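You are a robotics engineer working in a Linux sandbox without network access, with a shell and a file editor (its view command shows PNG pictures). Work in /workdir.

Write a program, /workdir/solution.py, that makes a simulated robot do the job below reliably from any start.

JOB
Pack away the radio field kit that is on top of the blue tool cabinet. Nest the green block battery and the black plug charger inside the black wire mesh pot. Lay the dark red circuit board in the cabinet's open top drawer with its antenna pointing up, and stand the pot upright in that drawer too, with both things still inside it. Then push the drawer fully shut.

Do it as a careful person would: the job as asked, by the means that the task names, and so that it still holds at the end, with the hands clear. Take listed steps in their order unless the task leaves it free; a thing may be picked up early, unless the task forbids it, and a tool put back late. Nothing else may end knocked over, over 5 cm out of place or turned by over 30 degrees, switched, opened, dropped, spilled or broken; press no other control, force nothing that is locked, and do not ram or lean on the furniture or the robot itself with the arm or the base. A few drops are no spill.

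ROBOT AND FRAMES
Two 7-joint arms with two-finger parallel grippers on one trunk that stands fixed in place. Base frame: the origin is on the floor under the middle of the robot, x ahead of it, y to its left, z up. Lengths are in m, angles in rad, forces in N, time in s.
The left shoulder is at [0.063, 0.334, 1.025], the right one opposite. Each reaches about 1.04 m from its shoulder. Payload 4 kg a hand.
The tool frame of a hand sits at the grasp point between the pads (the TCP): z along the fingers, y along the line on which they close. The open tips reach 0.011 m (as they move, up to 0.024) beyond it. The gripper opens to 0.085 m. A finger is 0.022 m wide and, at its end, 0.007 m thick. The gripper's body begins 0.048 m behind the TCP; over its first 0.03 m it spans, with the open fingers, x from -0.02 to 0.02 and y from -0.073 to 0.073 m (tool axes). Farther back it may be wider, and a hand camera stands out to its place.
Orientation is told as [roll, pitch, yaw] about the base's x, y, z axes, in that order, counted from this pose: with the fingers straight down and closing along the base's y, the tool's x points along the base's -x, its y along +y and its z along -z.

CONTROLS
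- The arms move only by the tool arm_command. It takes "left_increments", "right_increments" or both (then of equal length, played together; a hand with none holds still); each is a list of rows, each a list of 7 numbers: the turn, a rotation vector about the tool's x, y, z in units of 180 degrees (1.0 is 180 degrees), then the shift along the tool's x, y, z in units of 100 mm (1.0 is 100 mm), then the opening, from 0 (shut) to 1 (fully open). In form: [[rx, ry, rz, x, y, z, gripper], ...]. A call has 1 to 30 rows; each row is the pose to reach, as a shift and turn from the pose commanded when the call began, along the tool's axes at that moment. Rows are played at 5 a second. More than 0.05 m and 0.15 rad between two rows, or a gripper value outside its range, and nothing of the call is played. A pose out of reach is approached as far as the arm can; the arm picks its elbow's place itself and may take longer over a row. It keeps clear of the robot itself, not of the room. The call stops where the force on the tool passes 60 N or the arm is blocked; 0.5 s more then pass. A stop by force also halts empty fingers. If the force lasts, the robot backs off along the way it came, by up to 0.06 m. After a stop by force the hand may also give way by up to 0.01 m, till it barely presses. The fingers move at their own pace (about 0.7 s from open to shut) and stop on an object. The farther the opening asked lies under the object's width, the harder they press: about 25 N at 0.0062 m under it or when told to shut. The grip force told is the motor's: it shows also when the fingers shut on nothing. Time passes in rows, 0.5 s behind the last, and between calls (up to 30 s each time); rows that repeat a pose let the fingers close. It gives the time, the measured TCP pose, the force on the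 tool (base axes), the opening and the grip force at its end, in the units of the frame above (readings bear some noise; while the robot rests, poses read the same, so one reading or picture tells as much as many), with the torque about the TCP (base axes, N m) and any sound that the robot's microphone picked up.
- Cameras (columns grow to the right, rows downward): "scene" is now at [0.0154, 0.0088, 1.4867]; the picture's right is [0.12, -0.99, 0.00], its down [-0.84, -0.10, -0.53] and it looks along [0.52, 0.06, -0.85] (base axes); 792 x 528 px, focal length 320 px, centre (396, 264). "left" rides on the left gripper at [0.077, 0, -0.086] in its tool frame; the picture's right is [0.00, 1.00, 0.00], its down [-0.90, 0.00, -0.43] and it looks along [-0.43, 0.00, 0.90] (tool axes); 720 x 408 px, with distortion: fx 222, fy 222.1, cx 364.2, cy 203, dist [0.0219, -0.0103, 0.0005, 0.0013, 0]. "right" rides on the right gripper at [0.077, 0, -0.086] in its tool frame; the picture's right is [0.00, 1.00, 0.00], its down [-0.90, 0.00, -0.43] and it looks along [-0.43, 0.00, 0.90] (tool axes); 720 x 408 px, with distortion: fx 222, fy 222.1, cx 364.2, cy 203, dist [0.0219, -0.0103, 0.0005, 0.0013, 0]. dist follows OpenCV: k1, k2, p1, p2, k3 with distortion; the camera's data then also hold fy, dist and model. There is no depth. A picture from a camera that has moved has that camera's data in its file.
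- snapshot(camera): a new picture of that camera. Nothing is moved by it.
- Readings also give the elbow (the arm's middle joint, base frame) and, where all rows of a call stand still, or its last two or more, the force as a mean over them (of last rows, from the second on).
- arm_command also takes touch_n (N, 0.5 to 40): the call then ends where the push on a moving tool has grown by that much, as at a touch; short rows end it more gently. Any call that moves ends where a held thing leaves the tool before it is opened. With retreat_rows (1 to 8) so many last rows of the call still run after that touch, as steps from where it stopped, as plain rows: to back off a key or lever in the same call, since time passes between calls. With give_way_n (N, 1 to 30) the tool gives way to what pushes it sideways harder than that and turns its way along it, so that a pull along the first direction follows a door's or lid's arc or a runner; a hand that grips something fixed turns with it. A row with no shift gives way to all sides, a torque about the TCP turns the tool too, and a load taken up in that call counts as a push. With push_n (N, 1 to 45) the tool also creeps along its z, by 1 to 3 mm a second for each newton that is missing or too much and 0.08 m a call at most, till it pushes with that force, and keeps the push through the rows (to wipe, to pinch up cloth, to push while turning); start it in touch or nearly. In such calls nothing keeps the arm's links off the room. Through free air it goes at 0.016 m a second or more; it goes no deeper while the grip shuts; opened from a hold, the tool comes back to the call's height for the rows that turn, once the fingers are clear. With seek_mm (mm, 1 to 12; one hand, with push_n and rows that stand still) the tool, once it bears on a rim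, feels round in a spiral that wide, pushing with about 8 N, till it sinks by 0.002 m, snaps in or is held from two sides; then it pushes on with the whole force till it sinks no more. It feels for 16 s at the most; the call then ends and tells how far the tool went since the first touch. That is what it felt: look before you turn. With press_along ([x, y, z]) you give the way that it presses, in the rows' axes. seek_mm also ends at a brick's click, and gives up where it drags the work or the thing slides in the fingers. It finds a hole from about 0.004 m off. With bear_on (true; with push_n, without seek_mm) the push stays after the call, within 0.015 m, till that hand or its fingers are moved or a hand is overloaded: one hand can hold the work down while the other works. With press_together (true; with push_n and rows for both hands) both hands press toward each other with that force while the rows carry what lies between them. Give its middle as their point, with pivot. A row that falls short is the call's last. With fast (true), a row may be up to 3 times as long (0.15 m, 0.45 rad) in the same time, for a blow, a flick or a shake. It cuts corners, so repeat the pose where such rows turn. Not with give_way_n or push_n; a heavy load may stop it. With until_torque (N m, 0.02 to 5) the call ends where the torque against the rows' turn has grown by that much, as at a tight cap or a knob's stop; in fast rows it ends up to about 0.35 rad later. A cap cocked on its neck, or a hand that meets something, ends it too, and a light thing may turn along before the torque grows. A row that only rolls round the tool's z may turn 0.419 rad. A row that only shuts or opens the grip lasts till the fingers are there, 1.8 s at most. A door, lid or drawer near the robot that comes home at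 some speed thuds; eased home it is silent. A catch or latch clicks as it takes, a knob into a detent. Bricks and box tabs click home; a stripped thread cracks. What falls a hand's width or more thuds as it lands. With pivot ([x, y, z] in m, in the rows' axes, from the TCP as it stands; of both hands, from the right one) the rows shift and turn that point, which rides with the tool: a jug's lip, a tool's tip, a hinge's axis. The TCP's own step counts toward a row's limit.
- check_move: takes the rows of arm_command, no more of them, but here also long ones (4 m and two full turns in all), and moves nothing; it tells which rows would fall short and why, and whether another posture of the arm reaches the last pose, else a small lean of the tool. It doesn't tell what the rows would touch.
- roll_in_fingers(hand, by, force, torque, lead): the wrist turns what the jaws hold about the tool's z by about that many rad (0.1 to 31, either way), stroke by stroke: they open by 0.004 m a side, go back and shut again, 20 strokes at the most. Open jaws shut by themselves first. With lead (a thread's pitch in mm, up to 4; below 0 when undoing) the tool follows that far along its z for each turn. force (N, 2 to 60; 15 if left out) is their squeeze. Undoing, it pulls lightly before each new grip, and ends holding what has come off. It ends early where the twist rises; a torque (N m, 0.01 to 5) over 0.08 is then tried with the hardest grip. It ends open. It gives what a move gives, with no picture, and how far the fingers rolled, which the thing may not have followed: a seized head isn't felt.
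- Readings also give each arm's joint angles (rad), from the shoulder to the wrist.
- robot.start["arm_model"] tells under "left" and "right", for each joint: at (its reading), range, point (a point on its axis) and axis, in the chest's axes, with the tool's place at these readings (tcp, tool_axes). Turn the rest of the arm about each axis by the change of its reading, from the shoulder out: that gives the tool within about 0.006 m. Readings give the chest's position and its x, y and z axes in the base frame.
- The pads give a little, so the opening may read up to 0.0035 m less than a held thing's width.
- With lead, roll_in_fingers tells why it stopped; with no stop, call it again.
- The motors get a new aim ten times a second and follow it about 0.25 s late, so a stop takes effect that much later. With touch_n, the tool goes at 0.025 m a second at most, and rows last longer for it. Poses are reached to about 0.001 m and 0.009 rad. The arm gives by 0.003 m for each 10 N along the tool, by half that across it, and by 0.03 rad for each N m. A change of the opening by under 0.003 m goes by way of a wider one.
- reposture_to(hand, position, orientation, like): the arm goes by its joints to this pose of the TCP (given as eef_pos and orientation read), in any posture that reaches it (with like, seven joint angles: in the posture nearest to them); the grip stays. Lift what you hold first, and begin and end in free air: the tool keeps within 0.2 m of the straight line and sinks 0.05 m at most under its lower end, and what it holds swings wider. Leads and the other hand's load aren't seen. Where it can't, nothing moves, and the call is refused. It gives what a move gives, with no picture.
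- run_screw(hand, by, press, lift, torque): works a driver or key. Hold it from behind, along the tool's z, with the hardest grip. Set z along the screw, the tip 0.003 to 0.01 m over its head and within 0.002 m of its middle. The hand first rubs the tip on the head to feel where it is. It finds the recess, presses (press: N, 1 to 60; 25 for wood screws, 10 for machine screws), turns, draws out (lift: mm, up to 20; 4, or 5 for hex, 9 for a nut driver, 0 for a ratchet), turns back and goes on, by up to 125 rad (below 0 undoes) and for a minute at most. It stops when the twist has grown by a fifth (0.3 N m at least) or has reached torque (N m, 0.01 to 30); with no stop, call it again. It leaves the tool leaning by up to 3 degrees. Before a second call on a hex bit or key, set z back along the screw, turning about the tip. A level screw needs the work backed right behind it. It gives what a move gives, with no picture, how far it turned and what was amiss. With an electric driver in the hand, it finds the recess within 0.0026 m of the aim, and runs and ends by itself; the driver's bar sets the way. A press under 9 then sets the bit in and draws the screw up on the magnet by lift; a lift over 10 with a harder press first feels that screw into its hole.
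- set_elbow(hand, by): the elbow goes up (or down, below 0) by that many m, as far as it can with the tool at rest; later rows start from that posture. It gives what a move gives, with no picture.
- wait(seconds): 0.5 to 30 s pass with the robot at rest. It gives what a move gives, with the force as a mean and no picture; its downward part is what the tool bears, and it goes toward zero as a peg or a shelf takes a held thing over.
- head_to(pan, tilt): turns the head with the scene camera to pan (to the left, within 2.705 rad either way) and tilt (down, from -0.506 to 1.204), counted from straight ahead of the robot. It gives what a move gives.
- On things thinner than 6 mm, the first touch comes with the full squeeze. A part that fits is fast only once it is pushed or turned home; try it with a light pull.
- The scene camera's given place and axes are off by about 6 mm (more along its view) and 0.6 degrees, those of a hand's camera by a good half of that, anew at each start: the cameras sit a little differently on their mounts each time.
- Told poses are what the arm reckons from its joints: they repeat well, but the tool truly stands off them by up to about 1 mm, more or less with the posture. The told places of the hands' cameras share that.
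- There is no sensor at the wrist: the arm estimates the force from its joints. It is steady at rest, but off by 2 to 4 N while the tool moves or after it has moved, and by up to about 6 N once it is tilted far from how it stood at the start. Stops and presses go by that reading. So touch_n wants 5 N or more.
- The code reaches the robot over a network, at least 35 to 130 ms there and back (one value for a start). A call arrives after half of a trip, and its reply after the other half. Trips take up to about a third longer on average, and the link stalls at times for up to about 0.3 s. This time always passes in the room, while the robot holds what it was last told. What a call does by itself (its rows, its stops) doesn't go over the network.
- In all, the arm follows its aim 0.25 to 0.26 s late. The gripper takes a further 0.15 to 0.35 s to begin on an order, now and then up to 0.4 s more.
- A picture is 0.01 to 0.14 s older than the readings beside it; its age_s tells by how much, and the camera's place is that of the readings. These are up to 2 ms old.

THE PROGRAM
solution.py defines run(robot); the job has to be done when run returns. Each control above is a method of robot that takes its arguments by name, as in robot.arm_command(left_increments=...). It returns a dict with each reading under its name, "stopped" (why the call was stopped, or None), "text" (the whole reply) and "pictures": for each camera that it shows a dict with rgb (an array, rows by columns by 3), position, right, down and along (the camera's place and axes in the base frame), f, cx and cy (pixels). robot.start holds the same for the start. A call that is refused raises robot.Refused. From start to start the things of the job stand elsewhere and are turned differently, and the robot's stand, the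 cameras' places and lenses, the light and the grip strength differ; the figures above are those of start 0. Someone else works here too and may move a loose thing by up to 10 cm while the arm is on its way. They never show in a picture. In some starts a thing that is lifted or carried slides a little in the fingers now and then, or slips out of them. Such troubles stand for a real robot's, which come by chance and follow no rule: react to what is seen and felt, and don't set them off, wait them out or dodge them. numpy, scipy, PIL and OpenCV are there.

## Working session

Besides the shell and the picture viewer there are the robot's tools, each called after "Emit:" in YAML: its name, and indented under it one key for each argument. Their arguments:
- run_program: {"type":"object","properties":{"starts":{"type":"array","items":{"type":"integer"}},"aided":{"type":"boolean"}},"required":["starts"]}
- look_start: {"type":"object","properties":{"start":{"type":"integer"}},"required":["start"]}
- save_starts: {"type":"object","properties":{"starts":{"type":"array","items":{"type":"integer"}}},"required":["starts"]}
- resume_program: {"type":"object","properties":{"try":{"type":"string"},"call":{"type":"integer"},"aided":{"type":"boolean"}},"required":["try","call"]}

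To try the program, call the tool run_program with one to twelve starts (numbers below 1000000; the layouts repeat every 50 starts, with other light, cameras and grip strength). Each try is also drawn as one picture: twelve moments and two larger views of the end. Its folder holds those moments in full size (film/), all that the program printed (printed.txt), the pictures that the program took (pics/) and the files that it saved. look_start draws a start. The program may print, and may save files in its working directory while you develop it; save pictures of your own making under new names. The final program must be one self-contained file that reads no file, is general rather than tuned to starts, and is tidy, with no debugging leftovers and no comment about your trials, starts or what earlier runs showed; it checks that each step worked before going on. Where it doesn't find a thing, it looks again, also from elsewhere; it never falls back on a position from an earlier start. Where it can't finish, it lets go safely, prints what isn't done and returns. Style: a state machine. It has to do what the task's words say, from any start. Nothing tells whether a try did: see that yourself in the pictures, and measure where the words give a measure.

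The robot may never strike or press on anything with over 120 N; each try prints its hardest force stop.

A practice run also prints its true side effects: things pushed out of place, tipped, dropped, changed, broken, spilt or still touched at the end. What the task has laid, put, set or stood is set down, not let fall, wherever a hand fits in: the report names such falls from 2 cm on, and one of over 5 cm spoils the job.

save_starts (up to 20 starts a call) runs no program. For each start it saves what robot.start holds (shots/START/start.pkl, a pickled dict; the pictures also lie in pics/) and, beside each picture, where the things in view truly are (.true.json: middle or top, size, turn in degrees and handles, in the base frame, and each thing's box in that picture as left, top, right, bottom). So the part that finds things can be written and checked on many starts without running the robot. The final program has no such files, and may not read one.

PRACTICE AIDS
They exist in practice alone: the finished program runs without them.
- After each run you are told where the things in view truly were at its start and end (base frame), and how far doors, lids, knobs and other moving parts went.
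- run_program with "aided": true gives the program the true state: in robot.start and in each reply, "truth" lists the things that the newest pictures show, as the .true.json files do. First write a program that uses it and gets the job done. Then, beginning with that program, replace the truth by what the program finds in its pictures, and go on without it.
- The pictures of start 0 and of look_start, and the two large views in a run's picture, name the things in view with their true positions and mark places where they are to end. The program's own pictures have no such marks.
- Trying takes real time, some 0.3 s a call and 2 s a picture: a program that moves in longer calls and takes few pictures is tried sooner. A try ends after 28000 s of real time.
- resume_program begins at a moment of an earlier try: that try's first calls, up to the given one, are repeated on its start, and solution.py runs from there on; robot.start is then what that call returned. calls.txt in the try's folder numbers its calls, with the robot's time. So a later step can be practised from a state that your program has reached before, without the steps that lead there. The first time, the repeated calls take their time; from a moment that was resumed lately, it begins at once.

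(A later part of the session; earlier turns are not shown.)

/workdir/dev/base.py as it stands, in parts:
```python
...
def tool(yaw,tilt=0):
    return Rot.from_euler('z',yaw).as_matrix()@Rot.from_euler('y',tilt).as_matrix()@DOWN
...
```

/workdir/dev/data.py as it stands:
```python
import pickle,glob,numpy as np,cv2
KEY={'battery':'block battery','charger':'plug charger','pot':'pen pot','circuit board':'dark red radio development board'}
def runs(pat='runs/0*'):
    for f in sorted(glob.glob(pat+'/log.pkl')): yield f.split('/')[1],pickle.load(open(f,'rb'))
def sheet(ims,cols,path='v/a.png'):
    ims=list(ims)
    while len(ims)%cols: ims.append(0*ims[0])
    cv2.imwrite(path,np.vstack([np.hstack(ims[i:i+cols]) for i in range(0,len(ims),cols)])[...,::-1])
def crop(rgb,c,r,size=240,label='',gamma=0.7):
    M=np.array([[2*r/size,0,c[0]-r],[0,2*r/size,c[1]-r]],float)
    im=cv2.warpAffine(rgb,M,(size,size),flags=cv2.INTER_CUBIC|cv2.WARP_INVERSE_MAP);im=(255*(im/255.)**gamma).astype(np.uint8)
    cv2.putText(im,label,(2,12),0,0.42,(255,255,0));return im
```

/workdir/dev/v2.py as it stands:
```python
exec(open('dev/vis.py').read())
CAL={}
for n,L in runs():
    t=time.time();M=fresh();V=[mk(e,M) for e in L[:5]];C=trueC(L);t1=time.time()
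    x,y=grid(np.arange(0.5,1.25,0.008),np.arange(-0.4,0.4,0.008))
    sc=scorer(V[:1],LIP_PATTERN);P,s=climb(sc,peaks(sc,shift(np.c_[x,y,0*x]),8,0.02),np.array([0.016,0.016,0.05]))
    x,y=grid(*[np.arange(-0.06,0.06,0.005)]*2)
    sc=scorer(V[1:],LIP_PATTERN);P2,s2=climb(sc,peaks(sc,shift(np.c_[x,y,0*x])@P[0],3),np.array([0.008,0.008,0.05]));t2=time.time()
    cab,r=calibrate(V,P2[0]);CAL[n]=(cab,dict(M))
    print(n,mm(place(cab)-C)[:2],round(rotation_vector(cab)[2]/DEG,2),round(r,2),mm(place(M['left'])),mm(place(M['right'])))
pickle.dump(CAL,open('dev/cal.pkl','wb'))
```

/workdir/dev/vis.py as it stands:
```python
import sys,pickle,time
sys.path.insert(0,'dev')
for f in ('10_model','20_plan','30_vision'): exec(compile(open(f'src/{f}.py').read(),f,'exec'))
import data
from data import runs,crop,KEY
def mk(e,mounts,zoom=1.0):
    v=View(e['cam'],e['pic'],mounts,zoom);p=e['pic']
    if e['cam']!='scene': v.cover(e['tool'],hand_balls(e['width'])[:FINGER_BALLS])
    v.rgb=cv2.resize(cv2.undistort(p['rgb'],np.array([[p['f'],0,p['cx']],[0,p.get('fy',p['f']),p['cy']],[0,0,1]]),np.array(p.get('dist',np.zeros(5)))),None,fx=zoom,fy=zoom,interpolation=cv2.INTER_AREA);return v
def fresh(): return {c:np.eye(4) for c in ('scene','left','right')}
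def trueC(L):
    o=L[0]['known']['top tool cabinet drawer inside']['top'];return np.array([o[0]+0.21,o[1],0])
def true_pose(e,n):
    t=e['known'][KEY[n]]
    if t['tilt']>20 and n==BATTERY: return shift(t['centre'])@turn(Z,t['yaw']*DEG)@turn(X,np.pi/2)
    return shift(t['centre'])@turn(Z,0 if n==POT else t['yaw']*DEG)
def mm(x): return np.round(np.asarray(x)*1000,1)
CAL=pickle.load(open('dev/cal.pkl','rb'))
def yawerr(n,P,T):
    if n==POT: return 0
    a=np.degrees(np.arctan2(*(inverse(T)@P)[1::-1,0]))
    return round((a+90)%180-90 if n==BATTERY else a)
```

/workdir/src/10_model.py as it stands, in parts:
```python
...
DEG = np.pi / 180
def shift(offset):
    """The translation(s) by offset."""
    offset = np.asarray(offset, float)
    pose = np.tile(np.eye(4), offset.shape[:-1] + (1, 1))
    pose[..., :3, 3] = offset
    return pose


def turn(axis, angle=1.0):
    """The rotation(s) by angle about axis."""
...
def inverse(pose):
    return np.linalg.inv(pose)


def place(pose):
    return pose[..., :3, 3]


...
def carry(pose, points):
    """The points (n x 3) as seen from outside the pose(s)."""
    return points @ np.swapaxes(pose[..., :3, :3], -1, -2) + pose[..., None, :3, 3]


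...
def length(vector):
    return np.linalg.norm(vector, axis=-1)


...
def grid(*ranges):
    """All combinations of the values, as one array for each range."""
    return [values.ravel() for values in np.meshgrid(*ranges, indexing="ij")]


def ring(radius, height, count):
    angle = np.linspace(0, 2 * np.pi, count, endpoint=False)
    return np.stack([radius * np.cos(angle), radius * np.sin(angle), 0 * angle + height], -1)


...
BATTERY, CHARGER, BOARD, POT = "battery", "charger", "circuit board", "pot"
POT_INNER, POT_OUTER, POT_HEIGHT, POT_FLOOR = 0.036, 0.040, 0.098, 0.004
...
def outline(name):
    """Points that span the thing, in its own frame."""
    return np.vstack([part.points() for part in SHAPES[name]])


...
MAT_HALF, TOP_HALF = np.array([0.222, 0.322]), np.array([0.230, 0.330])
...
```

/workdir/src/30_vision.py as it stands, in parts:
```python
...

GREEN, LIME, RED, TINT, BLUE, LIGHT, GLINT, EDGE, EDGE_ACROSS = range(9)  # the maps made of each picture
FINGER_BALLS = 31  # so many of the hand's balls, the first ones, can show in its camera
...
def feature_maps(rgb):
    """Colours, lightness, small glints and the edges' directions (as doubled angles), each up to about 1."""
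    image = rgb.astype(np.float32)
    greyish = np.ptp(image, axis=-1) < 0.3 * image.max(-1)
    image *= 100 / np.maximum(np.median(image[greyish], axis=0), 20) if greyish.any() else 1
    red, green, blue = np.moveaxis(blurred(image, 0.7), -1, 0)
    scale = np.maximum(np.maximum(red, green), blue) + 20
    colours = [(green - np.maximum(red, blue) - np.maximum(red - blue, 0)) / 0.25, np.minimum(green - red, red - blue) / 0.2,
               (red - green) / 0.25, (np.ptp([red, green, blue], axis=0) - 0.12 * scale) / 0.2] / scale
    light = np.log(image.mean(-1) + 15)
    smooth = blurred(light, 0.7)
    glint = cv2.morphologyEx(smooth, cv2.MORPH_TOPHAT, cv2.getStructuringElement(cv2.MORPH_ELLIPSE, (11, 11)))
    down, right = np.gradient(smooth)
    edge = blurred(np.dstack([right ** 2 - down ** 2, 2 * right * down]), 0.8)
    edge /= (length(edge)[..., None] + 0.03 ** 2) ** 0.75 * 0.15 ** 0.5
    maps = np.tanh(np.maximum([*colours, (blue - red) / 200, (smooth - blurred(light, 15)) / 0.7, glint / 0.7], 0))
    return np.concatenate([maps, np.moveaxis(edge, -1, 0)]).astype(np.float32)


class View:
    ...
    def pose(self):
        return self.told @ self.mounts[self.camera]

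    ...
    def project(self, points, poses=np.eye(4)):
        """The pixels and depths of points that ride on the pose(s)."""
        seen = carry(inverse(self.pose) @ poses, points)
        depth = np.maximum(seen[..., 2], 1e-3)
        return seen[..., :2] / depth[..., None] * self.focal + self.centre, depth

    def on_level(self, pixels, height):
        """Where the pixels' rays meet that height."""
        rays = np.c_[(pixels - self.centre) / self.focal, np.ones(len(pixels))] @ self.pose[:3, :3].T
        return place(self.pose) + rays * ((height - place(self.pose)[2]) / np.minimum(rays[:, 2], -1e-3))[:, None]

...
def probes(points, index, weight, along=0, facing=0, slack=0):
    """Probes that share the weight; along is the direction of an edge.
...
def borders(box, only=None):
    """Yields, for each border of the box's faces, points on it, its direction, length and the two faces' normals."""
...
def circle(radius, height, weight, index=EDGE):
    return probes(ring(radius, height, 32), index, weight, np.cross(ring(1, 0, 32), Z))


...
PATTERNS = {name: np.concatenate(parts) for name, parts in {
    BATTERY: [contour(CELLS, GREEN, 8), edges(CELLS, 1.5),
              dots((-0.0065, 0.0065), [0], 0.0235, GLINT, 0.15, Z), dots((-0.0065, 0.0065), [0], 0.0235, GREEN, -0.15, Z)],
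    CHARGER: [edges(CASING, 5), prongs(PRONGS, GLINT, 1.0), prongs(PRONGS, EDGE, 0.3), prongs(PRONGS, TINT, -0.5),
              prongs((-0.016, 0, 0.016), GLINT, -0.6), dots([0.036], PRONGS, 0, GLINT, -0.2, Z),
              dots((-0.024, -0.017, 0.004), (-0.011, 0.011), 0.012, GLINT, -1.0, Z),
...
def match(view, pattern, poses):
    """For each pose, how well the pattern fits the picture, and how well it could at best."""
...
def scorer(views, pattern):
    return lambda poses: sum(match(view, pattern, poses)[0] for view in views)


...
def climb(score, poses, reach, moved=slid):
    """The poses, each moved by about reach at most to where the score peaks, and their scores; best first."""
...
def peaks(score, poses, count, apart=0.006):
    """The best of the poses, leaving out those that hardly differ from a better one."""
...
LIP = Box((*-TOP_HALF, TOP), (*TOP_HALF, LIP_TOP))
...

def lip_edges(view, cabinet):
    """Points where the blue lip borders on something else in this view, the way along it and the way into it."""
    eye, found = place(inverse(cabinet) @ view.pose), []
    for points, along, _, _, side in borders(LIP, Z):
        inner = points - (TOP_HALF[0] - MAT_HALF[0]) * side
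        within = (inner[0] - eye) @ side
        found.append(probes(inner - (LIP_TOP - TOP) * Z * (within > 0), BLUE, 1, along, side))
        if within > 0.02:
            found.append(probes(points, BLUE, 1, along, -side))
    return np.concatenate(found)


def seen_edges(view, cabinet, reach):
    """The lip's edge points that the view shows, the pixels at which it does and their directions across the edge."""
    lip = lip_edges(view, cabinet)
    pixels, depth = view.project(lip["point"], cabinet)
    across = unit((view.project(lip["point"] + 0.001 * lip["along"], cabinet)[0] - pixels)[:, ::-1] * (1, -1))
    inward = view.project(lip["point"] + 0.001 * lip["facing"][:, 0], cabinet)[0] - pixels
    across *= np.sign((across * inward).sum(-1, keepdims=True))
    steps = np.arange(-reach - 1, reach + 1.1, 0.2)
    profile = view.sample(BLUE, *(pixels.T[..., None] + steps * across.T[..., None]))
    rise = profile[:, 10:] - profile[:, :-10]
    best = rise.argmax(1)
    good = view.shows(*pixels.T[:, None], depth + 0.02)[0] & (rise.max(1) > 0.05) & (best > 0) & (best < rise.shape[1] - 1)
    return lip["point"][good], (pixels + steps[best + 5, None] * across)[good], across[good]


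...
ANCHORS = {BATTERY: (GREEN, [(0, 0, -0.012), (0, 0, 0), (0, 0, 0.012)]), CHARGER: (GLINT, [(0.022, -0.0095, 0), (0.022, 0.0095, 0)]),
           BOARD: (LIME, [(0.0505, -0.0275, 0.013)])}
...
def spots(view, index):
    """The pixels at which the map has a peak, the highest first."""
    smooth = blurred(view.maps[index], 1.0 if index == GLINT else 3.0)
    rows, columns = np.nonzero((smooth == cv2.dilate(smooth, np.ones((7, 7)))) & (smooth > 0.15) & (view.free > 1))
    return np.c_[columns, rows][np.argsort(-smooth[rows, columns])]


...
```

```bash
cd /workdir && python3 - <<'E'
s=open('src/30_vision.py').read()
s=s.replace("GREEN, LIME, RED, TINT, BLUE, LIGHT, GLINT, EDGE","GREEN, LIME, RED, TINT, LIGHT, GLINT, BLUE, EDGE")
s=s.replace("[*colours, (blue - red) / 200, (smooth","[*colours, (smooth")
s=s.replace("np.concatenate([maps, np.moveaxis(edge, -1, 0)])","np.concatenate([maps, [(blue - red) / 200], np.moveaxis(edge, -1, 0)])")
a=s.index('def lip_edges');b=s.index('def seen_edges')
s=s[:a]+'''def lip_edges(view, cabinet):
    """The edges of the lip's top behind which this view sees no more blue; they face into the lip."""
    eye, found = place(inverse(cabinet) @ view.pose), []
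    for points, along, _, _, side in borders(LIP, Z):
        beyond = (eye - points[0]) @ side
        if beyond > 0:
            found.append(probes(points - (TOP_HALF[0] - MAT_HALF[0]) * side, BLUE, 1, along, side))
        else:
            found.append(probes(points, BLUE, 1, along, -side))
    return np.concatenate(found)


'''+s[b:]
open('src/30_vision.py','w').write(s)
E
python3 dev/v2.py | cut -c1-40 | tr '\n' ';'; echo; python3 dev/v11.py 2>&1 | grep -v Warn
```

```text
009_start0 [-0.7 -1.4] -0.25 0.19 [-0.4 ;010_start23 [-1.5  0.6] 0.17 0.21 [ 0.5 ;010_start26 [-1.   1.5] 0.19 0.2 [0.3 3.;010_start28 [-0.7  0.1] 0.1 0.2 [  3.   ;010_start3 [-1.6  0.6] 0.32 0.2 [-0.6 -2;010_start32 [-0.6 -0.8] -0.01 0.27 [-0.3;010_start9 [-0.3 -0.1] -0.04 0.19 [1.5 1;014_start125 [-2.4 -0.2] 0.16 0.2 [ 2.  ;014_start162 [-3.1  1.1] -0.23 0.23 [3.5;014_start213 [-1.7 -1.3] -0.25 0.25 [ 2.;014_start251 [-1.3 -1.2] -0.16 0.2 [ 2.7;014_start322 [-0.5 -0.3] -0.3 0.19 [ 3.3;014_start386 [-0.2 -0.5] -0.12 0.21 [-0.;014_start429 [-1.7  1.2] 0.08 0.2 [-0.8 ;014_start469 [-1.6  0.2] -0.13 0.2 [-0.3;014_start530 [-0.1 -0.6] -0.38 0.21 [1.3;014_start567 [-0.9 -0.6] -0.39 0.22 [-6.;014_start608 [-2.1 -0.8] -0.1 0.21 [1.6 ;014_start73 [-2.   0.6] -0.16 0.21 [2.  ;
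('all', 'left') [0.4 0. ] [0.6 1.1]
('all', 'right') [-0.1  0.5] [0.8 0.7]
('cal', 'left') [0.8 0.3] [0.8 1.2]
('cal', 'right') [-0.4  1.1] [1.  0.7]
('none', 'left') [ 0.9 -0.7] [3.1 2.4]
('none', 'right') [-0.   0.4] [2.6 1.8]
('noscene', 'left') [0.7 0.4] [0.8 1.1]
('noscene', 'right') [-0.4  1.1] [0.9 0.7]
0 F 28 0.00 | Fo 16 0.20 | B 0 0.00 | Bo 44 -0.20 | R 0 0.00 | Ro 27 0.00 | L 0 0.00 | Lo 13 -0.20
1 F 0 0.00 | Fo 36 0.00 | B 0 0.00 | Bo 47 0.20 | R 0 0.00 | Ro 28 0.00 | L 0 0.00 | Lo 36 -0.20
2 F 24 0.00 | Fo 22 0.00 | B 0 0.00 | Bo 44 0.00 | R 0 0.00 | Ro 16 -0.20 | L 0 0.00 | Lo 25 0.20
3 F 0 0.00 | Fo 40 0.00 | B 0 0.00 | Bo 44 0.20 | R 0 0.00 | Ro 36 -0.20 | L 0 0.00 | Lo 28 0.20
```

```bash
cd /workdir && cat > dev/v12.py <<'E'
exec(open('dev/vis.py').read())
xs=np.arange(-0.476,-0.40,0.003);print('x   ',*['%4d'%round((x+0.43)*1000) for x in xs])
for sel in ((0,),(1,3)):
 for z in (0.821,0.815):
  for m in (LIGHT,BLUE,EDGE):
    A=np.zeros((2,len(xs)))
    for n,L in runs('runs/01*[0-9][0-9]'):
        cab,M=CAL[n]
        for i in sel:
            v=mk(L[i],M);p=probes(np.c_[np.zeros(20),np.linspace(-.25,.25,20),np.full(20,z)],m,1,Y)
            A+=match(v,p,cab@shift(xs[:,None]*X))
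    print(sel[0],int(z*1000),m,*['%4d'%a for a in 100*A[0]/A[1]])
ims=[]
for n,L in runs('runs/014*'):
    if L[-1]['cam']=='scene': ims.append(cv2.resize(L[-1]['pic']['rgb'][150:400,250:650],None,fx=1,fy=1))
data.sheet(ims[:8],4)
E
python3 dev/v12.py
```

```text
x     -46  -43  -40  -37  -34  -31  -28  -25  -22  -19  -16  -13  -10   -7   -4   -1    2    5    8   11   14   17   20   23   26   29
0 821 4   14   19   20   42   74   71   68   67   66   66   66   66   65   66   63   48   40   30   31   36   22    0    0    0    0    0
0 821 6    5    0   -1    0    0    0   -1   -1   -1   -1   -1   -1   -1   -1    2   10   20   28   31   29   20    9    3    0    0    0
0 821 7   88   74   92  117  103   65   32   13    8    6    8   13   20   43   73   82   75   58   54   96  135  138  103   47   11    1
0 815 4    2   14   19   19   39   73   72   68   67   66   66   66   66   65   65   65   51   40   31   31   36   28    3    0    0    0
0 815 6   12    5    0   -1   -1    0    0   -1   -1   -1   -1   -1   -1   -1   -1    1    8   19   27   31   30   22   12    4    1    0
0 815 7   93   93   73   88  117  106   69   35   15    8    7    8   12   18   37   69   83   77   60   51   86  129  140  112   61   18
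1 821 4    3    2    1    1    2   36   58   56   54   54   54   56   60   64   69   71   39   34   48   60   45    3    0    0    0    0
1 821 6    0    0    0    0    1   13   22   23   23   24   24   24   24   25   25   30   42   56   60   59   50   35   30   28   22   10
1 821 7   -5   -3    0   13   91  117   47    2    0    0    0    0    0    0   10   83  103   33    4   53  123  130   62   36   67   68
1 815 4    2    1    1    4   45   58   56   54   54   54   57   60   64   69   71   39   34   48   59   47    3    0    0    0    0    0
1 815 6    0    0    0    2   15   22   23   24   24   24   24   25   25   25   30   43   56   60   60   50   35   30   28   23   11    2
1 815 7   -3    0   23  105  110   32    0    0    0    0    0    0    0   12   86  103   32    4   51  121  133   67   32   64   74   42
```

View /workdir/v/a.png

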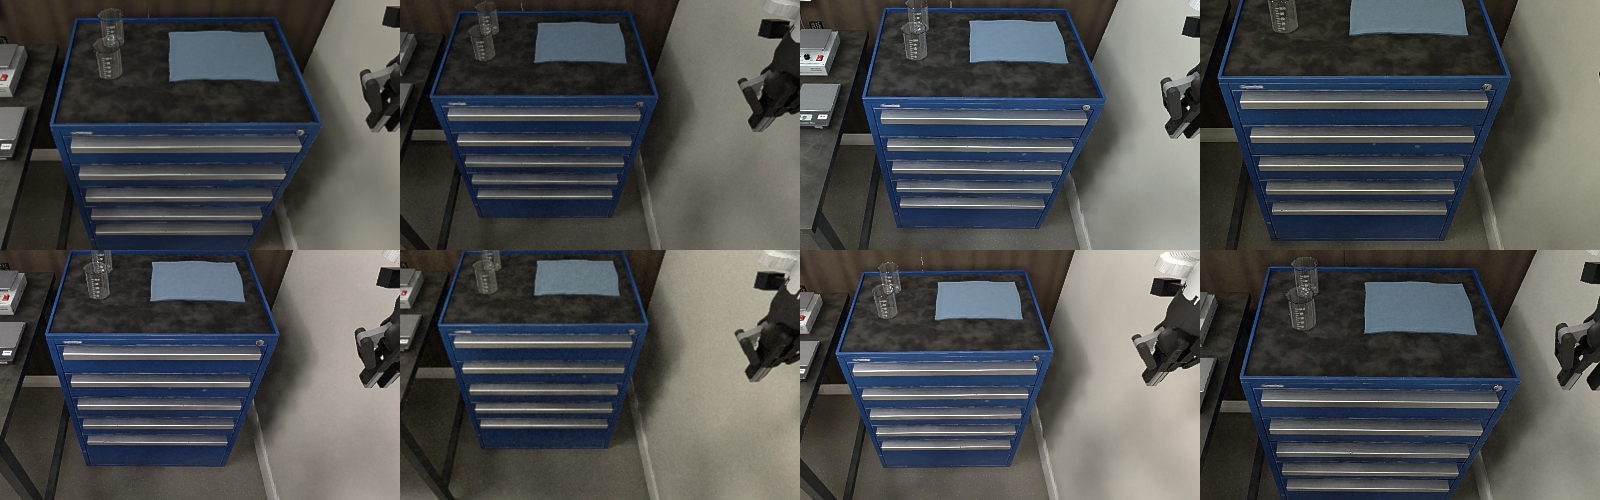

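```bash
cd /workdir && cat >> src/30_vision.py <<'E'


def swivelled(tool):
    """How a thing can move between the pads of this tool: along its x and z, and about its y."""
    def moved(poses, steps):
        return tool @ shift(steps[..., [0, 2, 1]] * (1, 0, 1)) @ turn(Y, steps[..., 2]) @ inverse(tool) @ poses
    return moved
E
cat > dev/v13.py <<'E'
exec(open('dev/vis.py').read())
name={'b':BATTERY,'c':CHARGER,'p':POT,'d':BOARD}[sys.argv[1]];zoom=float(sys.argv[2]);ims=[];R=[]
for n,L in runs():
    cab,M=CAL[n];prev=None
    for i,e in enumerate(L):
        if e['stack'][0]!='check_hold' or e['name']!=name: continue
        v=mk(e,M,zoom);tool=e['tool'];P0=tool@e['hold'];T=true_pose(e,name);mv=swivelled(tool)
        sc=scorer([v],PATTERNS[name])
        N,sn=climb(sc,P0[None],np.array([0.003,0.003,0.1]),mv);b=match(v,PATTERNS[name],N)[1][0]+1e-9
        G=mv(P0,np.stack(grid(np.arange(-0.012,0.013,0.003),np.arange(-0.006,0.025,0.003),np.arange(-100,101,10)*DEG),-1))
        P,s=climb(sc,peaks(sc,G,12,0.004),np.array([0.005,0.005,0.25]),mv)
        d=lambda Q:np.round(mm((place(Q)-place(T))@tool[:3,:3]))
        tilt=lambda Q:round(np.degrees(np.arccos(Q[2,2])))
        R.append((sn[0]/b,s[0]-sn[0],length(d(P0)),length(d(N[0])),length(d(P[0]))))
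        if R[-1][2]>6 or R[-1][4]>6 or abs(tilt(P0)-e['known'][KEY[name]]['tilt'])>15: print(n[9:],i,'prior',d(P0),tilt(P0),'q%.2f'%R[-1][0],'gain %.2f'%R[-1][1],'best',d(P[0]),tilt(P[0]),'true',e['known'][KEY[name]]['tilt'])
        c,dd=v.project(place(T)[None]);im=v.rgb.copy();im[v.free<1]//=2
        for Q,col in((P0,(0,255,255)),(P[0],(255,0,0))):
          for p in v.project(outline(name),Q)[0]: cv2.circle(im,p.round().astype(int).tolist(),0,col,-1)
        ims.append(crop(im,c[0],{POT:0.085,BOARD:0.09}.get(name,0.045)*v.focal[0]/dd[0],190,'%s.%d q%.2f g%.2f %d>%d'%(n[9:],i,*R[-1][:3],R[-1][4])))
R=np.array(R);print(len(R));print(np.round(np.percentile(R,[0,10,50,90,100],axis=0),2))
o=np.argsort(-np.maximum(R[:,2],R[:,4]));data.sheet([ims[i] for i in o[:24]],8)
E
python3 dev/v13.py b 0.5;  python3 dev/v13.py c 0.5
```

```text
0 6 prior [ 0. -0. -1.] 0 q0.50 gain 0.23 best [ 6. -0. -7.] 7 true 0
0 8 prior [-0.  1.  0.] 39 q0.71 gain 0.22 best [ 7.  1. -6.] 31 true 39
23 7 prior [-2.  0. -5.] 0 q0.60 gain 0.41 best [6. 0. 6.] 33 true 0
23 8 prior [-2.  0. -5.] 0 q0.60 gain 0.41 best [6. 0. 6.] 33 true 0
23 9 prior [-2.  0. -5.] 0 q0.60 gain 0.31 best [ 12.   0. -12.] 42 true 0
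23 10 prior [-2.  0. -5.] 0 q0.61 gain 0.31 best [ 12.   0. -12.] 41 true 0
23 11 prior [-2.  0. -5.] 0 q0.61 gain 0.38 best [ 4.  0. 11.] 33 true 0
23 12 prior [-2.  0. -5.] 0 q0.61 gain 0.31 best [ 12.   0. -12.] 41 true 0
23 13 prior [-2.  0. -5.] 0 q0.60 gain 0.30 best [ 12.   0. -12.] 42 true 0
23 14 prior [-2.  0. -5.] 0 q0.61 gain 0.32 best [ 12.   0. -12.] 42 true 0
23 15 prior [-2.  0. -5.] 0 q0.61 gain 0.37 best [ 4.  0. 11.] 33 true 0
23 16 prior [-2.  0. -5.] 0 q0.61 gain 0.34 best [ 14.   0. -13.] 43 true 0
23 17 prior [-2.  0. -5.] 0 q0.59 gain 0.29 best [ 12.   0. -12.] 41 true 0
23 18 prior [-2.  0. -5.] 0 q0.60 gain 0.31 best [ 12.   0. -12.] 42 true 0
23 19 prior [-2.  0. -5.] 0 q0.60 gain 0.31 best [ 12.   0. -12.] 42 true 0
23 20 prior [-2.  0. -5.] 0 q0.61 gain 0.31 best [ 12.   0. -12.] 41 true 0
26 6 prior [ 0. -0.  1.] 0 q0.57 gain 0.32 best [ 3. -0.  9.] 33 true 0
26 8 prior [-1.  1.  0.] 40 q0.51 gain 0.28 best [1. 1. 8.] 20 true 40
28 6 prior [-0.  0. -1.] 0 q0.75 gain 0.15 best [ 9.  0. -5.] 16 true 0
28 8 prior [-1. -0.  0.] 42 q0.68 gain 0.20 best [ 8. -0. -5.] 27 true 42
3 6 prior [-0.  0. -0.] 0 q0.61 gain 0.27 best [ 7.  0. -7.] 7 true 0
3 8 prior [ 1.  1. -0.] 3 q0.69 gain 0.26 best [ 7.  1. -7.] 10 true 3
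32 7 prior [-2.  0. -3.] 7 q0.83 gain 0.25 best [-11.   0.  20.] 17 true 6
32 11 prior [-1.  1. -0.] 0 q0.51 gain 0.20 best [-10.   1.  12.] 8 true 0
32 13 prior [ 1. -1.  0.] 27 q0.84 gain 0.27 best [-7. -1. 10.] 21 true 27
9 10 prior [ 0.  0. -1.] 0 q0.74 gain 0.19 best [  9.   0. -14.] 46 true 0
9 12 prior [-1.  1.  0.] 40 q0.73 gain 0.62 best [6. 1. 3.] 26 true 39
125 7 prior [ 1. -0. -2.] 7 q0.54 gain 0.49 best [-1. -0. 19.] 29 true 4
125 8 prior [ 1. -0. -2.] 7 q0.54 gain 0.47 best [-2. -0. 18.] 27 true 4
125 9 prior [ 1. -0. -2.] 7 q0.54 gain 0.49 best [-2. -0. 20.] 29 true 4
125 10 prior [ 1. -0. -2.] 7 q0.55 gain 0.48 best [-2. -0. 20.] 29 true 4
125 11 prior [ 1. -0. -2.] 7 q0.54 gain 0.49 best [-2. -0. 20.] 29 true 4
125 12 prior [ 1. -0. -2.] 7 q0.59 gain 0.48 best [ 5. -0. 11.] 32 true 4
125 13 prior [ 1. -0. -2.] 7 q0.58 gain 0.49 best [-1. -0. 18.] 29 true 4
125 14 prior [ 1. -0. -2.] 7 q0.58 gain 0.49 best [-3. -0. 20.] 27 true 4
125 15 prior [ 1. -0. -2.] 7 q0.54 gain 0.48 best [-2. -0. 20.] 29 true 4
125 16 prior [ 1. -0. -2.] 7 q0.54 gain 0.48 best [-2. -0. 19.] 29 true 4
125 17 prior [ 1. -0. -2.] 7 q0.55 gain 0.49 best [-2. -0. 20.] 29 true 4
125 18 prior [ 1. -0. -2.] 7 q0.55 gain 0.48 best [-2. -0. 19.] 29 true 4
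125 19 prior [ 1. -0. -2.] 7 q0.59 gain 0.48 best [-1. -0. 18.] 29 true 4
125 20 prior [ 1. -0. -2.] 7 q0.59 gain 0.48 best [ 5. -0. 11.] 32 true 4
162 6 prior [-0.  0.  0.] 0 q0.42 gain 0.27 best [ 38.   0. -27.] 93 true 0
162 8 prior [-0.  0. -2.] 45 q0.60 gain 0.14 best [ 37.   0. -27.] 48 true 40
251 6 prior [ 0. -0. -2.] 7 q0.52 gain 0.15 best [-5. -0. 11.] 15 true 3
251 7 prior [ 1. -0. -0.] 0 q0.55 gain 0.30 best [-14.  -0.  25.] 0 true 4
251 10 prior [-0.  0. -1.] 0 q0.22 gain 0.33 best [ 42.   0. -11.] 91 true 0
251 12 prior [-0. -1.  1.] 40 q0.69 gain 0.19 best [ 7. -1. -6.] 32 true 40
251 14 prior [ 0.  1. -0.] 41 q0.65 gain 0.15 best [ 44.   1. -11.] 51 true 41
322 11 prior [-1.  0. -1.] 7 q0.81 gain 0.18 best [ 5.  0. -6.] 8 true 7
322 13 prior [ 0. -0.  1.] 28 q0.69 gain 0.17 best [ 4. -0. -5.] 27 true 28
386 6 prior [-1.  0.  1.] 7 q0.67 gain 0.24 best [ 6.  0. -4.] 9 true 7
386 8 prior [ 0.  0. -1.] 28 q0.68 gain 0.19 best [ 5.  0. -5.] 28 true 29
429 6 prior [-7. -0. -6.] 0 q0.49 gain 0.74 best [ 1. -0.  5.] 23 true 2
469 6 prior [-1.  0.  1.] 0 q0.40 gain 0.25 best [ 34.   0. -23.] 90 true 0
469 8 prior [ 0. -1. -1.] 38 q0.29 gain 0.21 best [ 35.  -1. -24.] 56 true 36
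530 6 prior [ 0. -1. -1.] 0 q0.79 gain 0.19 best [-12.  -1.  12.] 3 true 0
530 8 prior [ 2.  1. -4.] 15 q0.73 gain 0.02 best [-9.  1. 10.] 12 true 13
567 6 prior [-1. -0.  0.] 0 q0.61 gain 0.52 best [ 6. -0.  1.] 8 true 1
567 8 prior [-1.  0.  1.] 36 q0.59 gain 0.16 best [ 6.  0. -7.] 23 true 35
608 6 prior [0. 0. 0.] 0 q0.53 gain 0.33 best [ 42.   0. -10.] 93 true 0
608 8 prior [-0. -1. -2.] 41 q0.53 gain 0.25 best [ 5. -1. -6.] 34 true 37
73 6 prior [-0. -1. -6.] 21 q0.74 gain 0.28 best [-11.  -1.  16.] 22 true 13
73 7 prior [ 1. -1.  0.] 0 q0.61 gain 0.42 best [ 6. -1. 27.] 21 true 8
73 10 prior [-0.  0.  0.] 0 q0.41 gain 0.27 best [ 6.  0. -5.] 10 true 0
73 12 prior [ 10.  -0. -16.] 39 q0.36 gain 0.09 best [ 50.  -0. -14.] 63 true 41
73 14 prior [-0.  0.  1.] 28 q0.74 gain 0.20 best [ 54.   0. -24.] 71 true 29
70
[[2.200e-01 2.000e-02 0.000e+00 0.000e+00 4.240e+00]
 [5.000e-01 1.600e-01 1.000e+00 1.410e+00 6.740e+00]
 [6.000e-01 3.000e-01 2.000e+00 3.000e+00 1.697e+01]
 [7.400e-01 4.900e-01 5.390e+00 4.010e+00 4.252e+01]
 [8.400e-01 7.400e-01 1.887e+01 1.720e+01 5.909e+01]]
0 11 prior [ 0. -0. -0.] 0 q0.44 gain 0.62 best [-4. -0.  5.] 4 true 0
0 13 prior [0. 1. 0.] 30 q0.80 gain 0.34 best [-4.  1.  5.] 26 true 30
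26 11 prior [-1. -1. -0.] 0 q0.98 gain 0.33 best [-6. -1. 14.] 16 true 0
26 13 prior [1. 2. 1.] 49 q0.65 gain 0.23 best [-3.  2.  8.] 34 true 49
28 17 prior [-0. -1.  0.] 14 q0.69 gain 0.15 best [-10.  -1.  12.] 14 true 0
28 23 prior [-1. -0. -2.] 14 q0.62 gain 0.18 best [-5. -0.  5.] 15 true 0
28 27 prior [-1.  0. -2.] 0 q0.80 gain 0.27 best [ 4.  0. -7.] 5 true 0
28 29 prior [1. 0. 1.] 55 q0.48 gain 0.20 best [ 6.  0. -7.] 60 true 55
3 11 prior [-1.  1.  0.] 0 q0.34 gain 0.36 best [16.  1. -4.] 24 true 2
3 13 prior [-0. -0.  0.] 75 q0.28 gain 0.31 best [17. -0.  6.] 115 true 76
32 26 prior [-0. -1.  0.] 7 q-0.21 gain 1.01 best [ 24.  -1. -21.] 105 true 0
32 28 prior [ 2.  1. -1.] 37 q0.42 gain 0.22 best [15.  1. -4.] 97 true 37
9 15 prior [ 0. -0. -1.] 0 q0.62 gain 0.25 best [ 6. -0. -6.] 5 true 0
9 17 prior [ 1. -0.  0.] 65 q0.44 gain 0.26 best [ 8. -0. -6.] 71 true 65
162 13 prior [-1.  2.  1.] 21 q0.38 gain 0.07 best [-5.  2. 22.] 30 true 0
162 14 prior [-0. -1. -0.] 0 q0.19 gain 0.16 best [-10.  -1.  -5.] 40 true 21
162 17 prior [-0. -0. -0.] 0 q0.84 gain 0.58 best [ 8. -0. -2.] 17 true 0
162 23 prior [-0. -0. -0.] 0 q0.66 gain 0.01 best [-7. -0.  5.] 4 true 0
162 25 prior [-0. -0.  0.] 23 q0.52 gain 0.06 best [-6. -0.  6.] 26 true 23
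213 11 prior [-2.  4. -1.] 7 q0.23 gain 0.29 best [ 17.   4. -51.] 106 true 0
213 12 prior [-0.  0. -0.] 0 q0.34 gain 0.15 best [16.  0.  9.] 43 true 7
213 13 prior [ 1. -0. -0.] 0 q0.13 gain 0.41 best [ 23.  -0. -37.] 90 true 7
213 16 prior [ 0. -0. -1.] 0 q1.40 gain 0.58 best [ 4. -0.  8.] 17 true 1
213 18 prior [-1.  2. -0.] 75 q0.24 gain 0.46 best [ 35.   2. -14.] 171 true 75
251 17 prior [-0. -3.  1.] 7 q1.17 gain 0.31 best [-1. -3. 22.] 21 true 0
251 19 prior [-0. -0. -0.] 54 q0.09 gain 0.46 best [-25.  -0. -34.] 27 true 54
386 11 prior [1. 3. 1.] 7 q0.12 gain 0.34 best [ 35.   3. -16.] 104 true 0
386 15 prior [-1.  1. -0.] 0 q0.34 gain 0.93 best [8. 1. 9.] 23 true 0
386 17 prior [ 1. -2. -1.] 57 q0.27 gain 0.46 best [17. -2.  8.] 94 true 57
429 11 prior [ 1.  0. -1.] 0 q1.59 gain 0.00 best [ 6.  0. -5.] 4 true 0
429 13 prior [ 1.  0. -0.] 80 q1.07 gain 0.01 best [ 26.   0. -10.] 153 true 80
469 13 prior [-0.  1.  0.] 50 q0.87 gain 0.43 best [-5.  1.  9.] 32 true 50
530 13 prior [-11.   1. -10.] 60 q0.54 gain 0.26 best [-10.   1.   2.] 79 true 91
567 11 prior [-0.  0. -0.] 0 q1.35 gain -0.01 best [-2.  0.  6.] 5 true 1
567 13 prior [ 2. -0. -1.] 70 q0.95 gain 0.08 best [ 39.  -0. -11.] 163 true 70
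608 11 prior [-0.  1. -2.] 14 q0.61 gain 0.07 best [-13.   1.  12.] 14 true 1
608 13 prior [-0. -2. -0.] 44 q0.91 gain 0.53 best [-10.  -2.  10.] 51 true 47
73 17 prior [-0. -0. -1.] 0 q0.43 gain 0.18 best [ 5. -0. -9.] 14 true 0
46
[[-0.21 -0.08  0.    0.    1.41]
 [ 0.21  0.    0.    1.21  4.36]
 [ 0.6   0.26  1.    2.64 10.27]
 [ 1.04  0.55  2.45  4.53 38.17]
 [ 1.59  1.01 14.9  16.43 53.91]]
```

View /workdir/v/a.png

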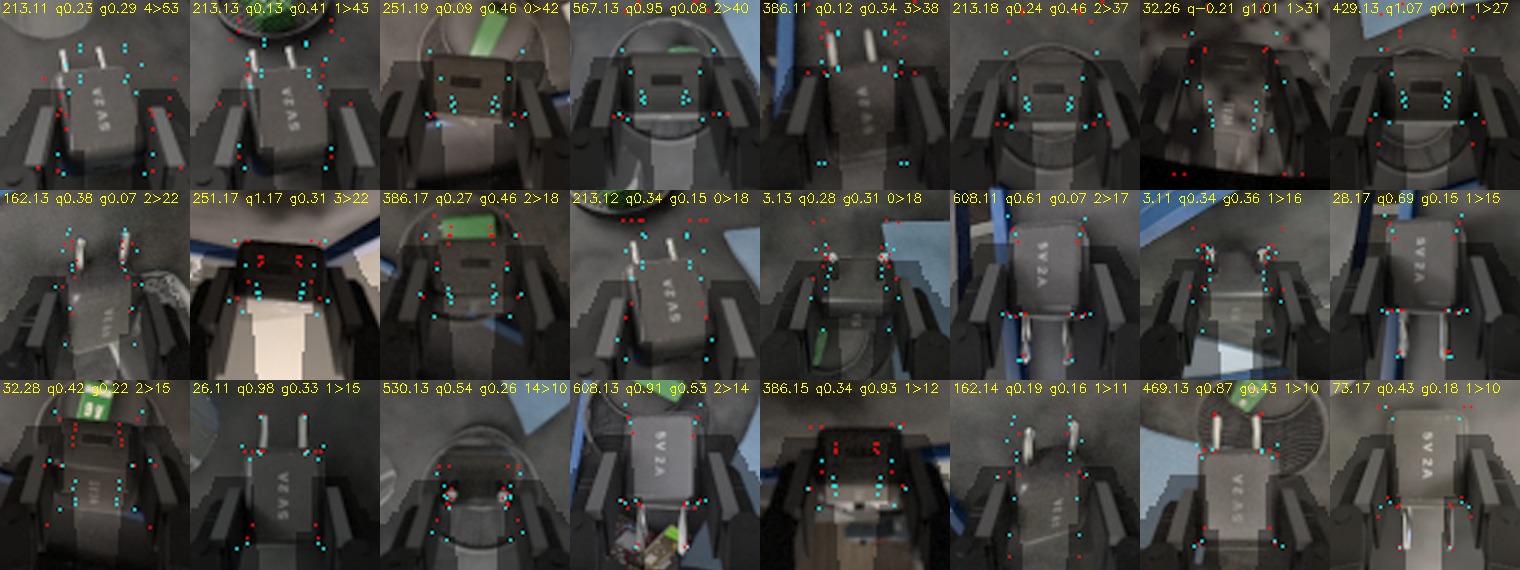

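```bash
cd /workdir && python3 - <<'E'
s=open('src/30_vision.py').read()
s=s[:s.index('\n\ndef swivelled')]
s+='''

def tumbled(poses, steps):
    """The poses, turned by these steps about their own axes."""
    return poses @ turn(steps / 0.025)


def lifted(poses, steps):
    return shift(steps) @ poses


def fit_in_pot(view, name, pot):
    """The score of the best fit of a thing that lies any way up in the pot, and its pose."""
    index, anchors = ANCHORS[name]
    turns = turn(Rotation.random(500, random_state=0).as_rotvec())
    found = []
    for height, anchor in product(pot[2] + np.array([-0.03, -0.01, 0.01, 0.03]), np.array(anchors, float)):
        places = view.on_level(spots(view, index), height)
        places = np.vstack([places[length((places - pot)[:, :2]) < POT_INNER][:8], [(*pot[:2], height)]])
        found.append((shift(places[:, None]) @ turns @ shift(-anchor)).reshape(-1, 4, 4))

    def score(poses):
        points = carry(poses, outline(name)) - pot
        out = np.maximum(length(points[..., :2]) - POT_INNER - 0.002, POT_FLOOR - POT_HEIGHT / 2 - points[..., 2]).max(-1)
        return match(view, PATTERNS[name], poses)[0] - 100 * np.maximum(out, 0)

    poses = peaks(score, np.concatenate(found), 30)
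    for reach in (0.008, 0.008, 0.004):
        poses, scores = climb(score, climb(score, poses, reach, lifted)[0], reach, tumbled)
    return scores[0], poses[0]
'''
open('src/30_vision.py','w').write(s)
E
cat > dev/v14.py <<'E'
exec(open('dev/vis.py').read())
ims=[]
for n,L in runs():
    cab,M=CAL[n];o=[]
    for i,e in enumerate(L):
        if not(e['stack'][1]=='nest' or (e['stack'][0] in('set_down',) and e['name']==POT)): continue
        v=mk(e,M);T=true_pose(e,POT);t=time.time()
        ins=lambda k:length((place(true_pose(e,k))-place(T))[:2])<0.04
        r=[fit_in_pot(v,k,place(T)) for k in (BATTERY,CHARGER)]
        o.append('b%d %.2f c%d %.2f'%(ins(BATTERY),r[0][0],ins(CHARGER),r[1][0]))
        c,dd=v.project(place(T)[None]);im=v.rgb.copy()
        for p in v.project(outline(CHARGER),r[1][1])[0]: cv2.circle(im,p.round().astype(int).tolist(),0,(255,0,0),-1)
        ims.append(crop(im,c[0],0.06*v.focal[0]/dd[0],155,'%s c%d %.2f'%(n[9:],ins(CHARGER),r[1][0])))
    print(n[9:],' | '.join(o))
print(time.time()-t)
data.sheet(ims,10)
E
python3 dev/v14.py
```

```text
0 b1 1.58 c0 0.88 | b1 1.67 c1 1.45 | b1 1.06 c1 1.35
23 
26 b1 1.76 c0 1.05 | b1 1.09 c1 2.51 | b1 0.94 c1 2.01
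28 b1 1.48 c0 0.65 | b1 0.87 c1 1.42 | b1 0.78 c1 1.50
3 b1 1.40 c0 0.72 | b1 1.30 c1 1.21 | b1 0.27 c1 0.95
32 b1 1.64 c0 0.72 | b1 0.50 c1 2.18 | b1 0.47 c1 2.36
9 b0 0.21 c0 0.63 | b1 1.50 c0 0.82 | b1 1.50 c1 1.53 | b1 1.21 c1 1.38
125 
162 b1 1.61 c0 0.99 | b1 0.74 c1 2.23 | b1 0.71 c1 1.91
213 b1 1.47 c0 0.72 | b1 1.05 c1 1.54 | b1 1.27 c1 0.94
251 b1 1.52 c0 0.58 | b1 1.40 c1 0.99 | b1 1.13 c1 1.24
322 b1 1.38 c0 0.71 | b1 1.33 c1 1.04 | b1 1.01 c1 1.36
386 b1 1.61 c0 0.58 | b1 0.51 c1 2.06 | b1 0.78 c1 1.52
429 b1 1.45 c0 0.80 | b1 0.41 c1 1.89 | b1 0.55 c1 0.85
469 b1 1.29 c0 0.54 | b1 1.31 c1 1.54 | b1 1.29 c1 0.96
530 b1 1.26 c0 0.54 | b1 0.82 c1 0.89 | b1 0.70 c1 0.80
567 b1 1.18 c0 0.48 | b1 0.77 c1 0.67 | b1 0.99 c1 1.06
608 b1 1.44 c0 0.79 | b1 0.83 c1 2.26 | b1 0.63 c1 2.03
73 b1 1.34 c0 0.44 | b1 1.33 c1 1.26
1.0317490100860596
```

View /workdir/v/a.png

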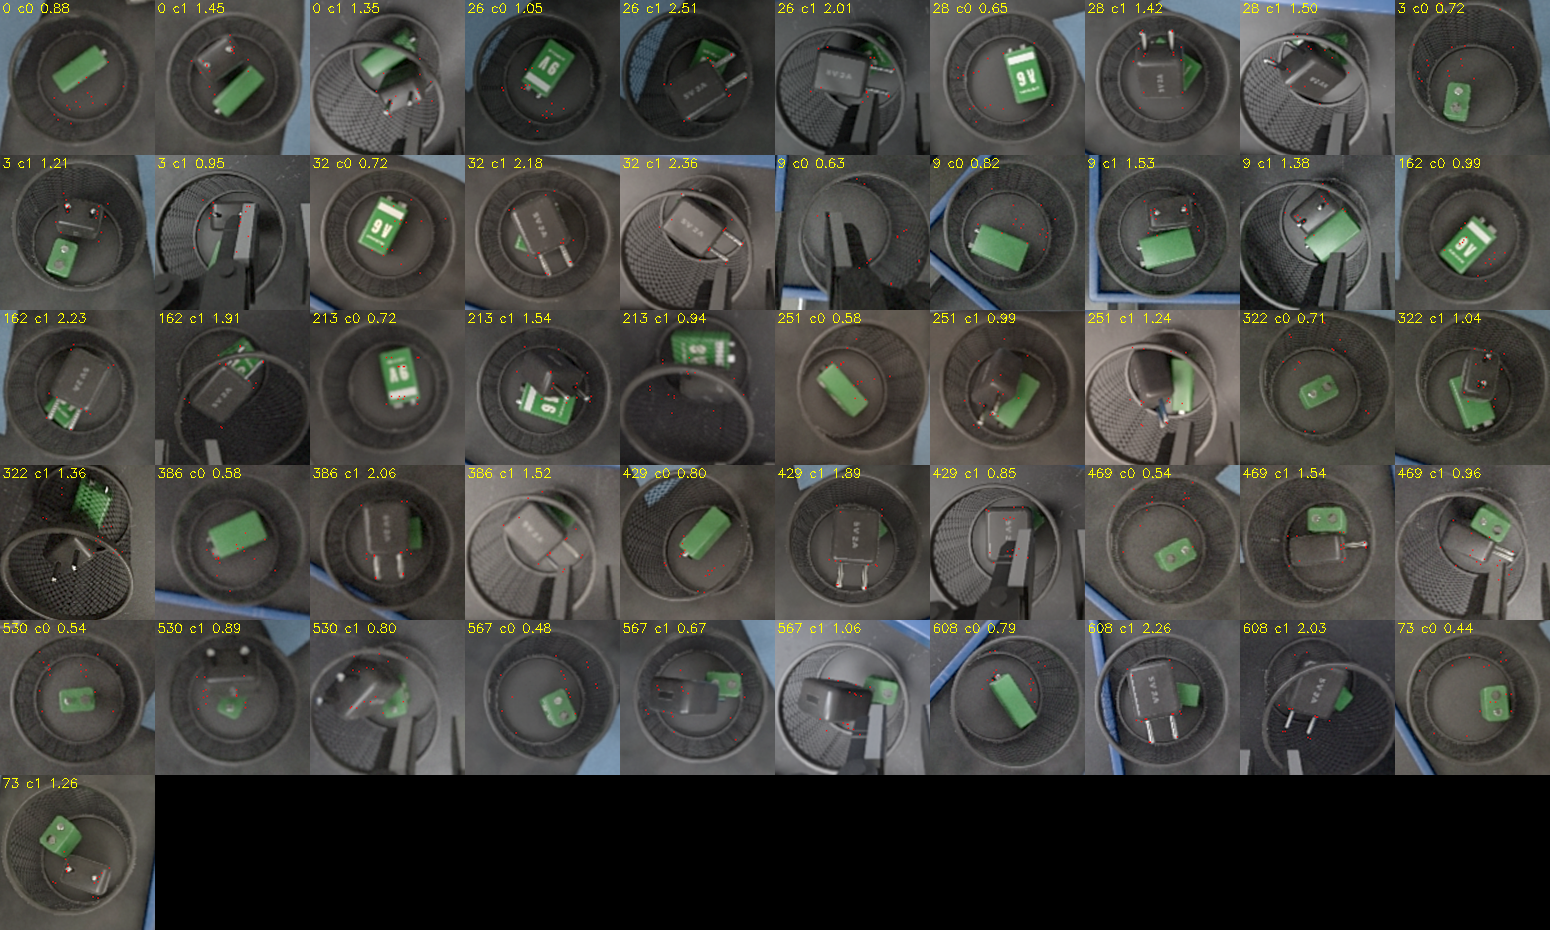

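```bash
cd /workdir && python3 - <<'E'
s=open('src/30_vision.py').read()
s=s[:s.index('\n\ndef tumbled')]
s+='''

def pot_contents(view, pot):
    """Looking into the pot: the share of its floor that is green, and of the rest that edges run across."""
    floor = view.free > 1
    for radius, height in ((POT_INNER - 0.005, POT_FLOOR - POT_HEIGHT / 2), (POT_INNER - 0.003, POT_HEIGHT / 2)):
        corners = view.project(ring(radius, height, 24), pot)[0].round().astype(np.int32)
        floor &= cv2.fillConvexPoly(np.zeros(floor.shape, np.uint8), corners, 1) > 0
    green = view.maps[GREEN] > 0.35
    rest = floor & (cv2.distanceTransform(np.uint8(~green), cv2.DIST_L2, 3) > 7)
    return green[floor].mean(), [(np.hypot(*view.maps[EDGE:])[rest] > t).mean() for t in (0.15,0.25,0.4)]
'''
open('src/30_vision.py','w').write(s)
E
cat > dev/v14.py <<'E'
exec(open('dev/vis.py').read())
for n,L in runs():
    cab,M=CAL[n];o=[]
    for i,e in enumerate(L):
        if not(e['stack'][1]=='nest'): continue
        v=mk(e,M);T=true_pose(e,POT);T=climb(scorer([v],PATTERNS[POT]),T[None],np.array([.008,.008,0]))[0][0]
        g,b=pot_contents(v,T);o.append('%.2f %s'%(g,np.round(b,2)))
    print(n[9:],' | '.join(o))
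E
python3 dev/v14.py
```

```text
0 0.41 [0.35 0.23 0.12] | 0.42 [0.89 0.8  0.57]
23 
26 0.41 [0.38 0.22 0.12] | 0.17 [0.71 0.63 0.54]
28 0.41 [0.19 0.13 0.08] | 0.10 [0.65 0.58 0.47]
3 0.25 [0.47 0.19 0.02] | 0.24 [0.81 0.66 0.49]
32 0.43 [0.71 0.57 0.24] | 0.04 [0.69 0.61 0.53]
9 0.50 [0.51 0.21 0.04] | 0.47 [0.86 0.71 0.5 ]
125 
162 0.42 [0.71 0.53 0.3 ] | 0.11 [0.67 0.56 0.48]
213 0.42 [0.44 0.26 0.07] | 0.31 [0.83 0.72 0.6 ]
251 0.41 [0.42 0.18 0.01] | 0.33 [0.88 0.73 0.52]
322 0.25 [0.45 0.22 0.1 ] | 0.33 [0.78 0.67 0.46]
386 0.48 [0.49 0.27 0.12] | 0.08 [0.8  0.68 0.57]
429 0.46 [0.26 0.17 0.09] | 0.01 [0.62 0.52 0.43]
469 0.25 [0.36 0.17 0.05] | 0.21 [0.77 0.56 0.36]
530 0.25 [0.59 0.34 0.14] | 0.16 [0.74 0.6  0.41]
567 0.25 [0.26 0.15 0.06] | 0.12 [0.72 0.57 0.41]
608 0.35 [0.34 0.13 0.03] | 0.11 [0.75 0.64 0.52]
73 0.19 [0.15 0.08 0.03] | 0.15 [0.72 0.53 0.38]
```

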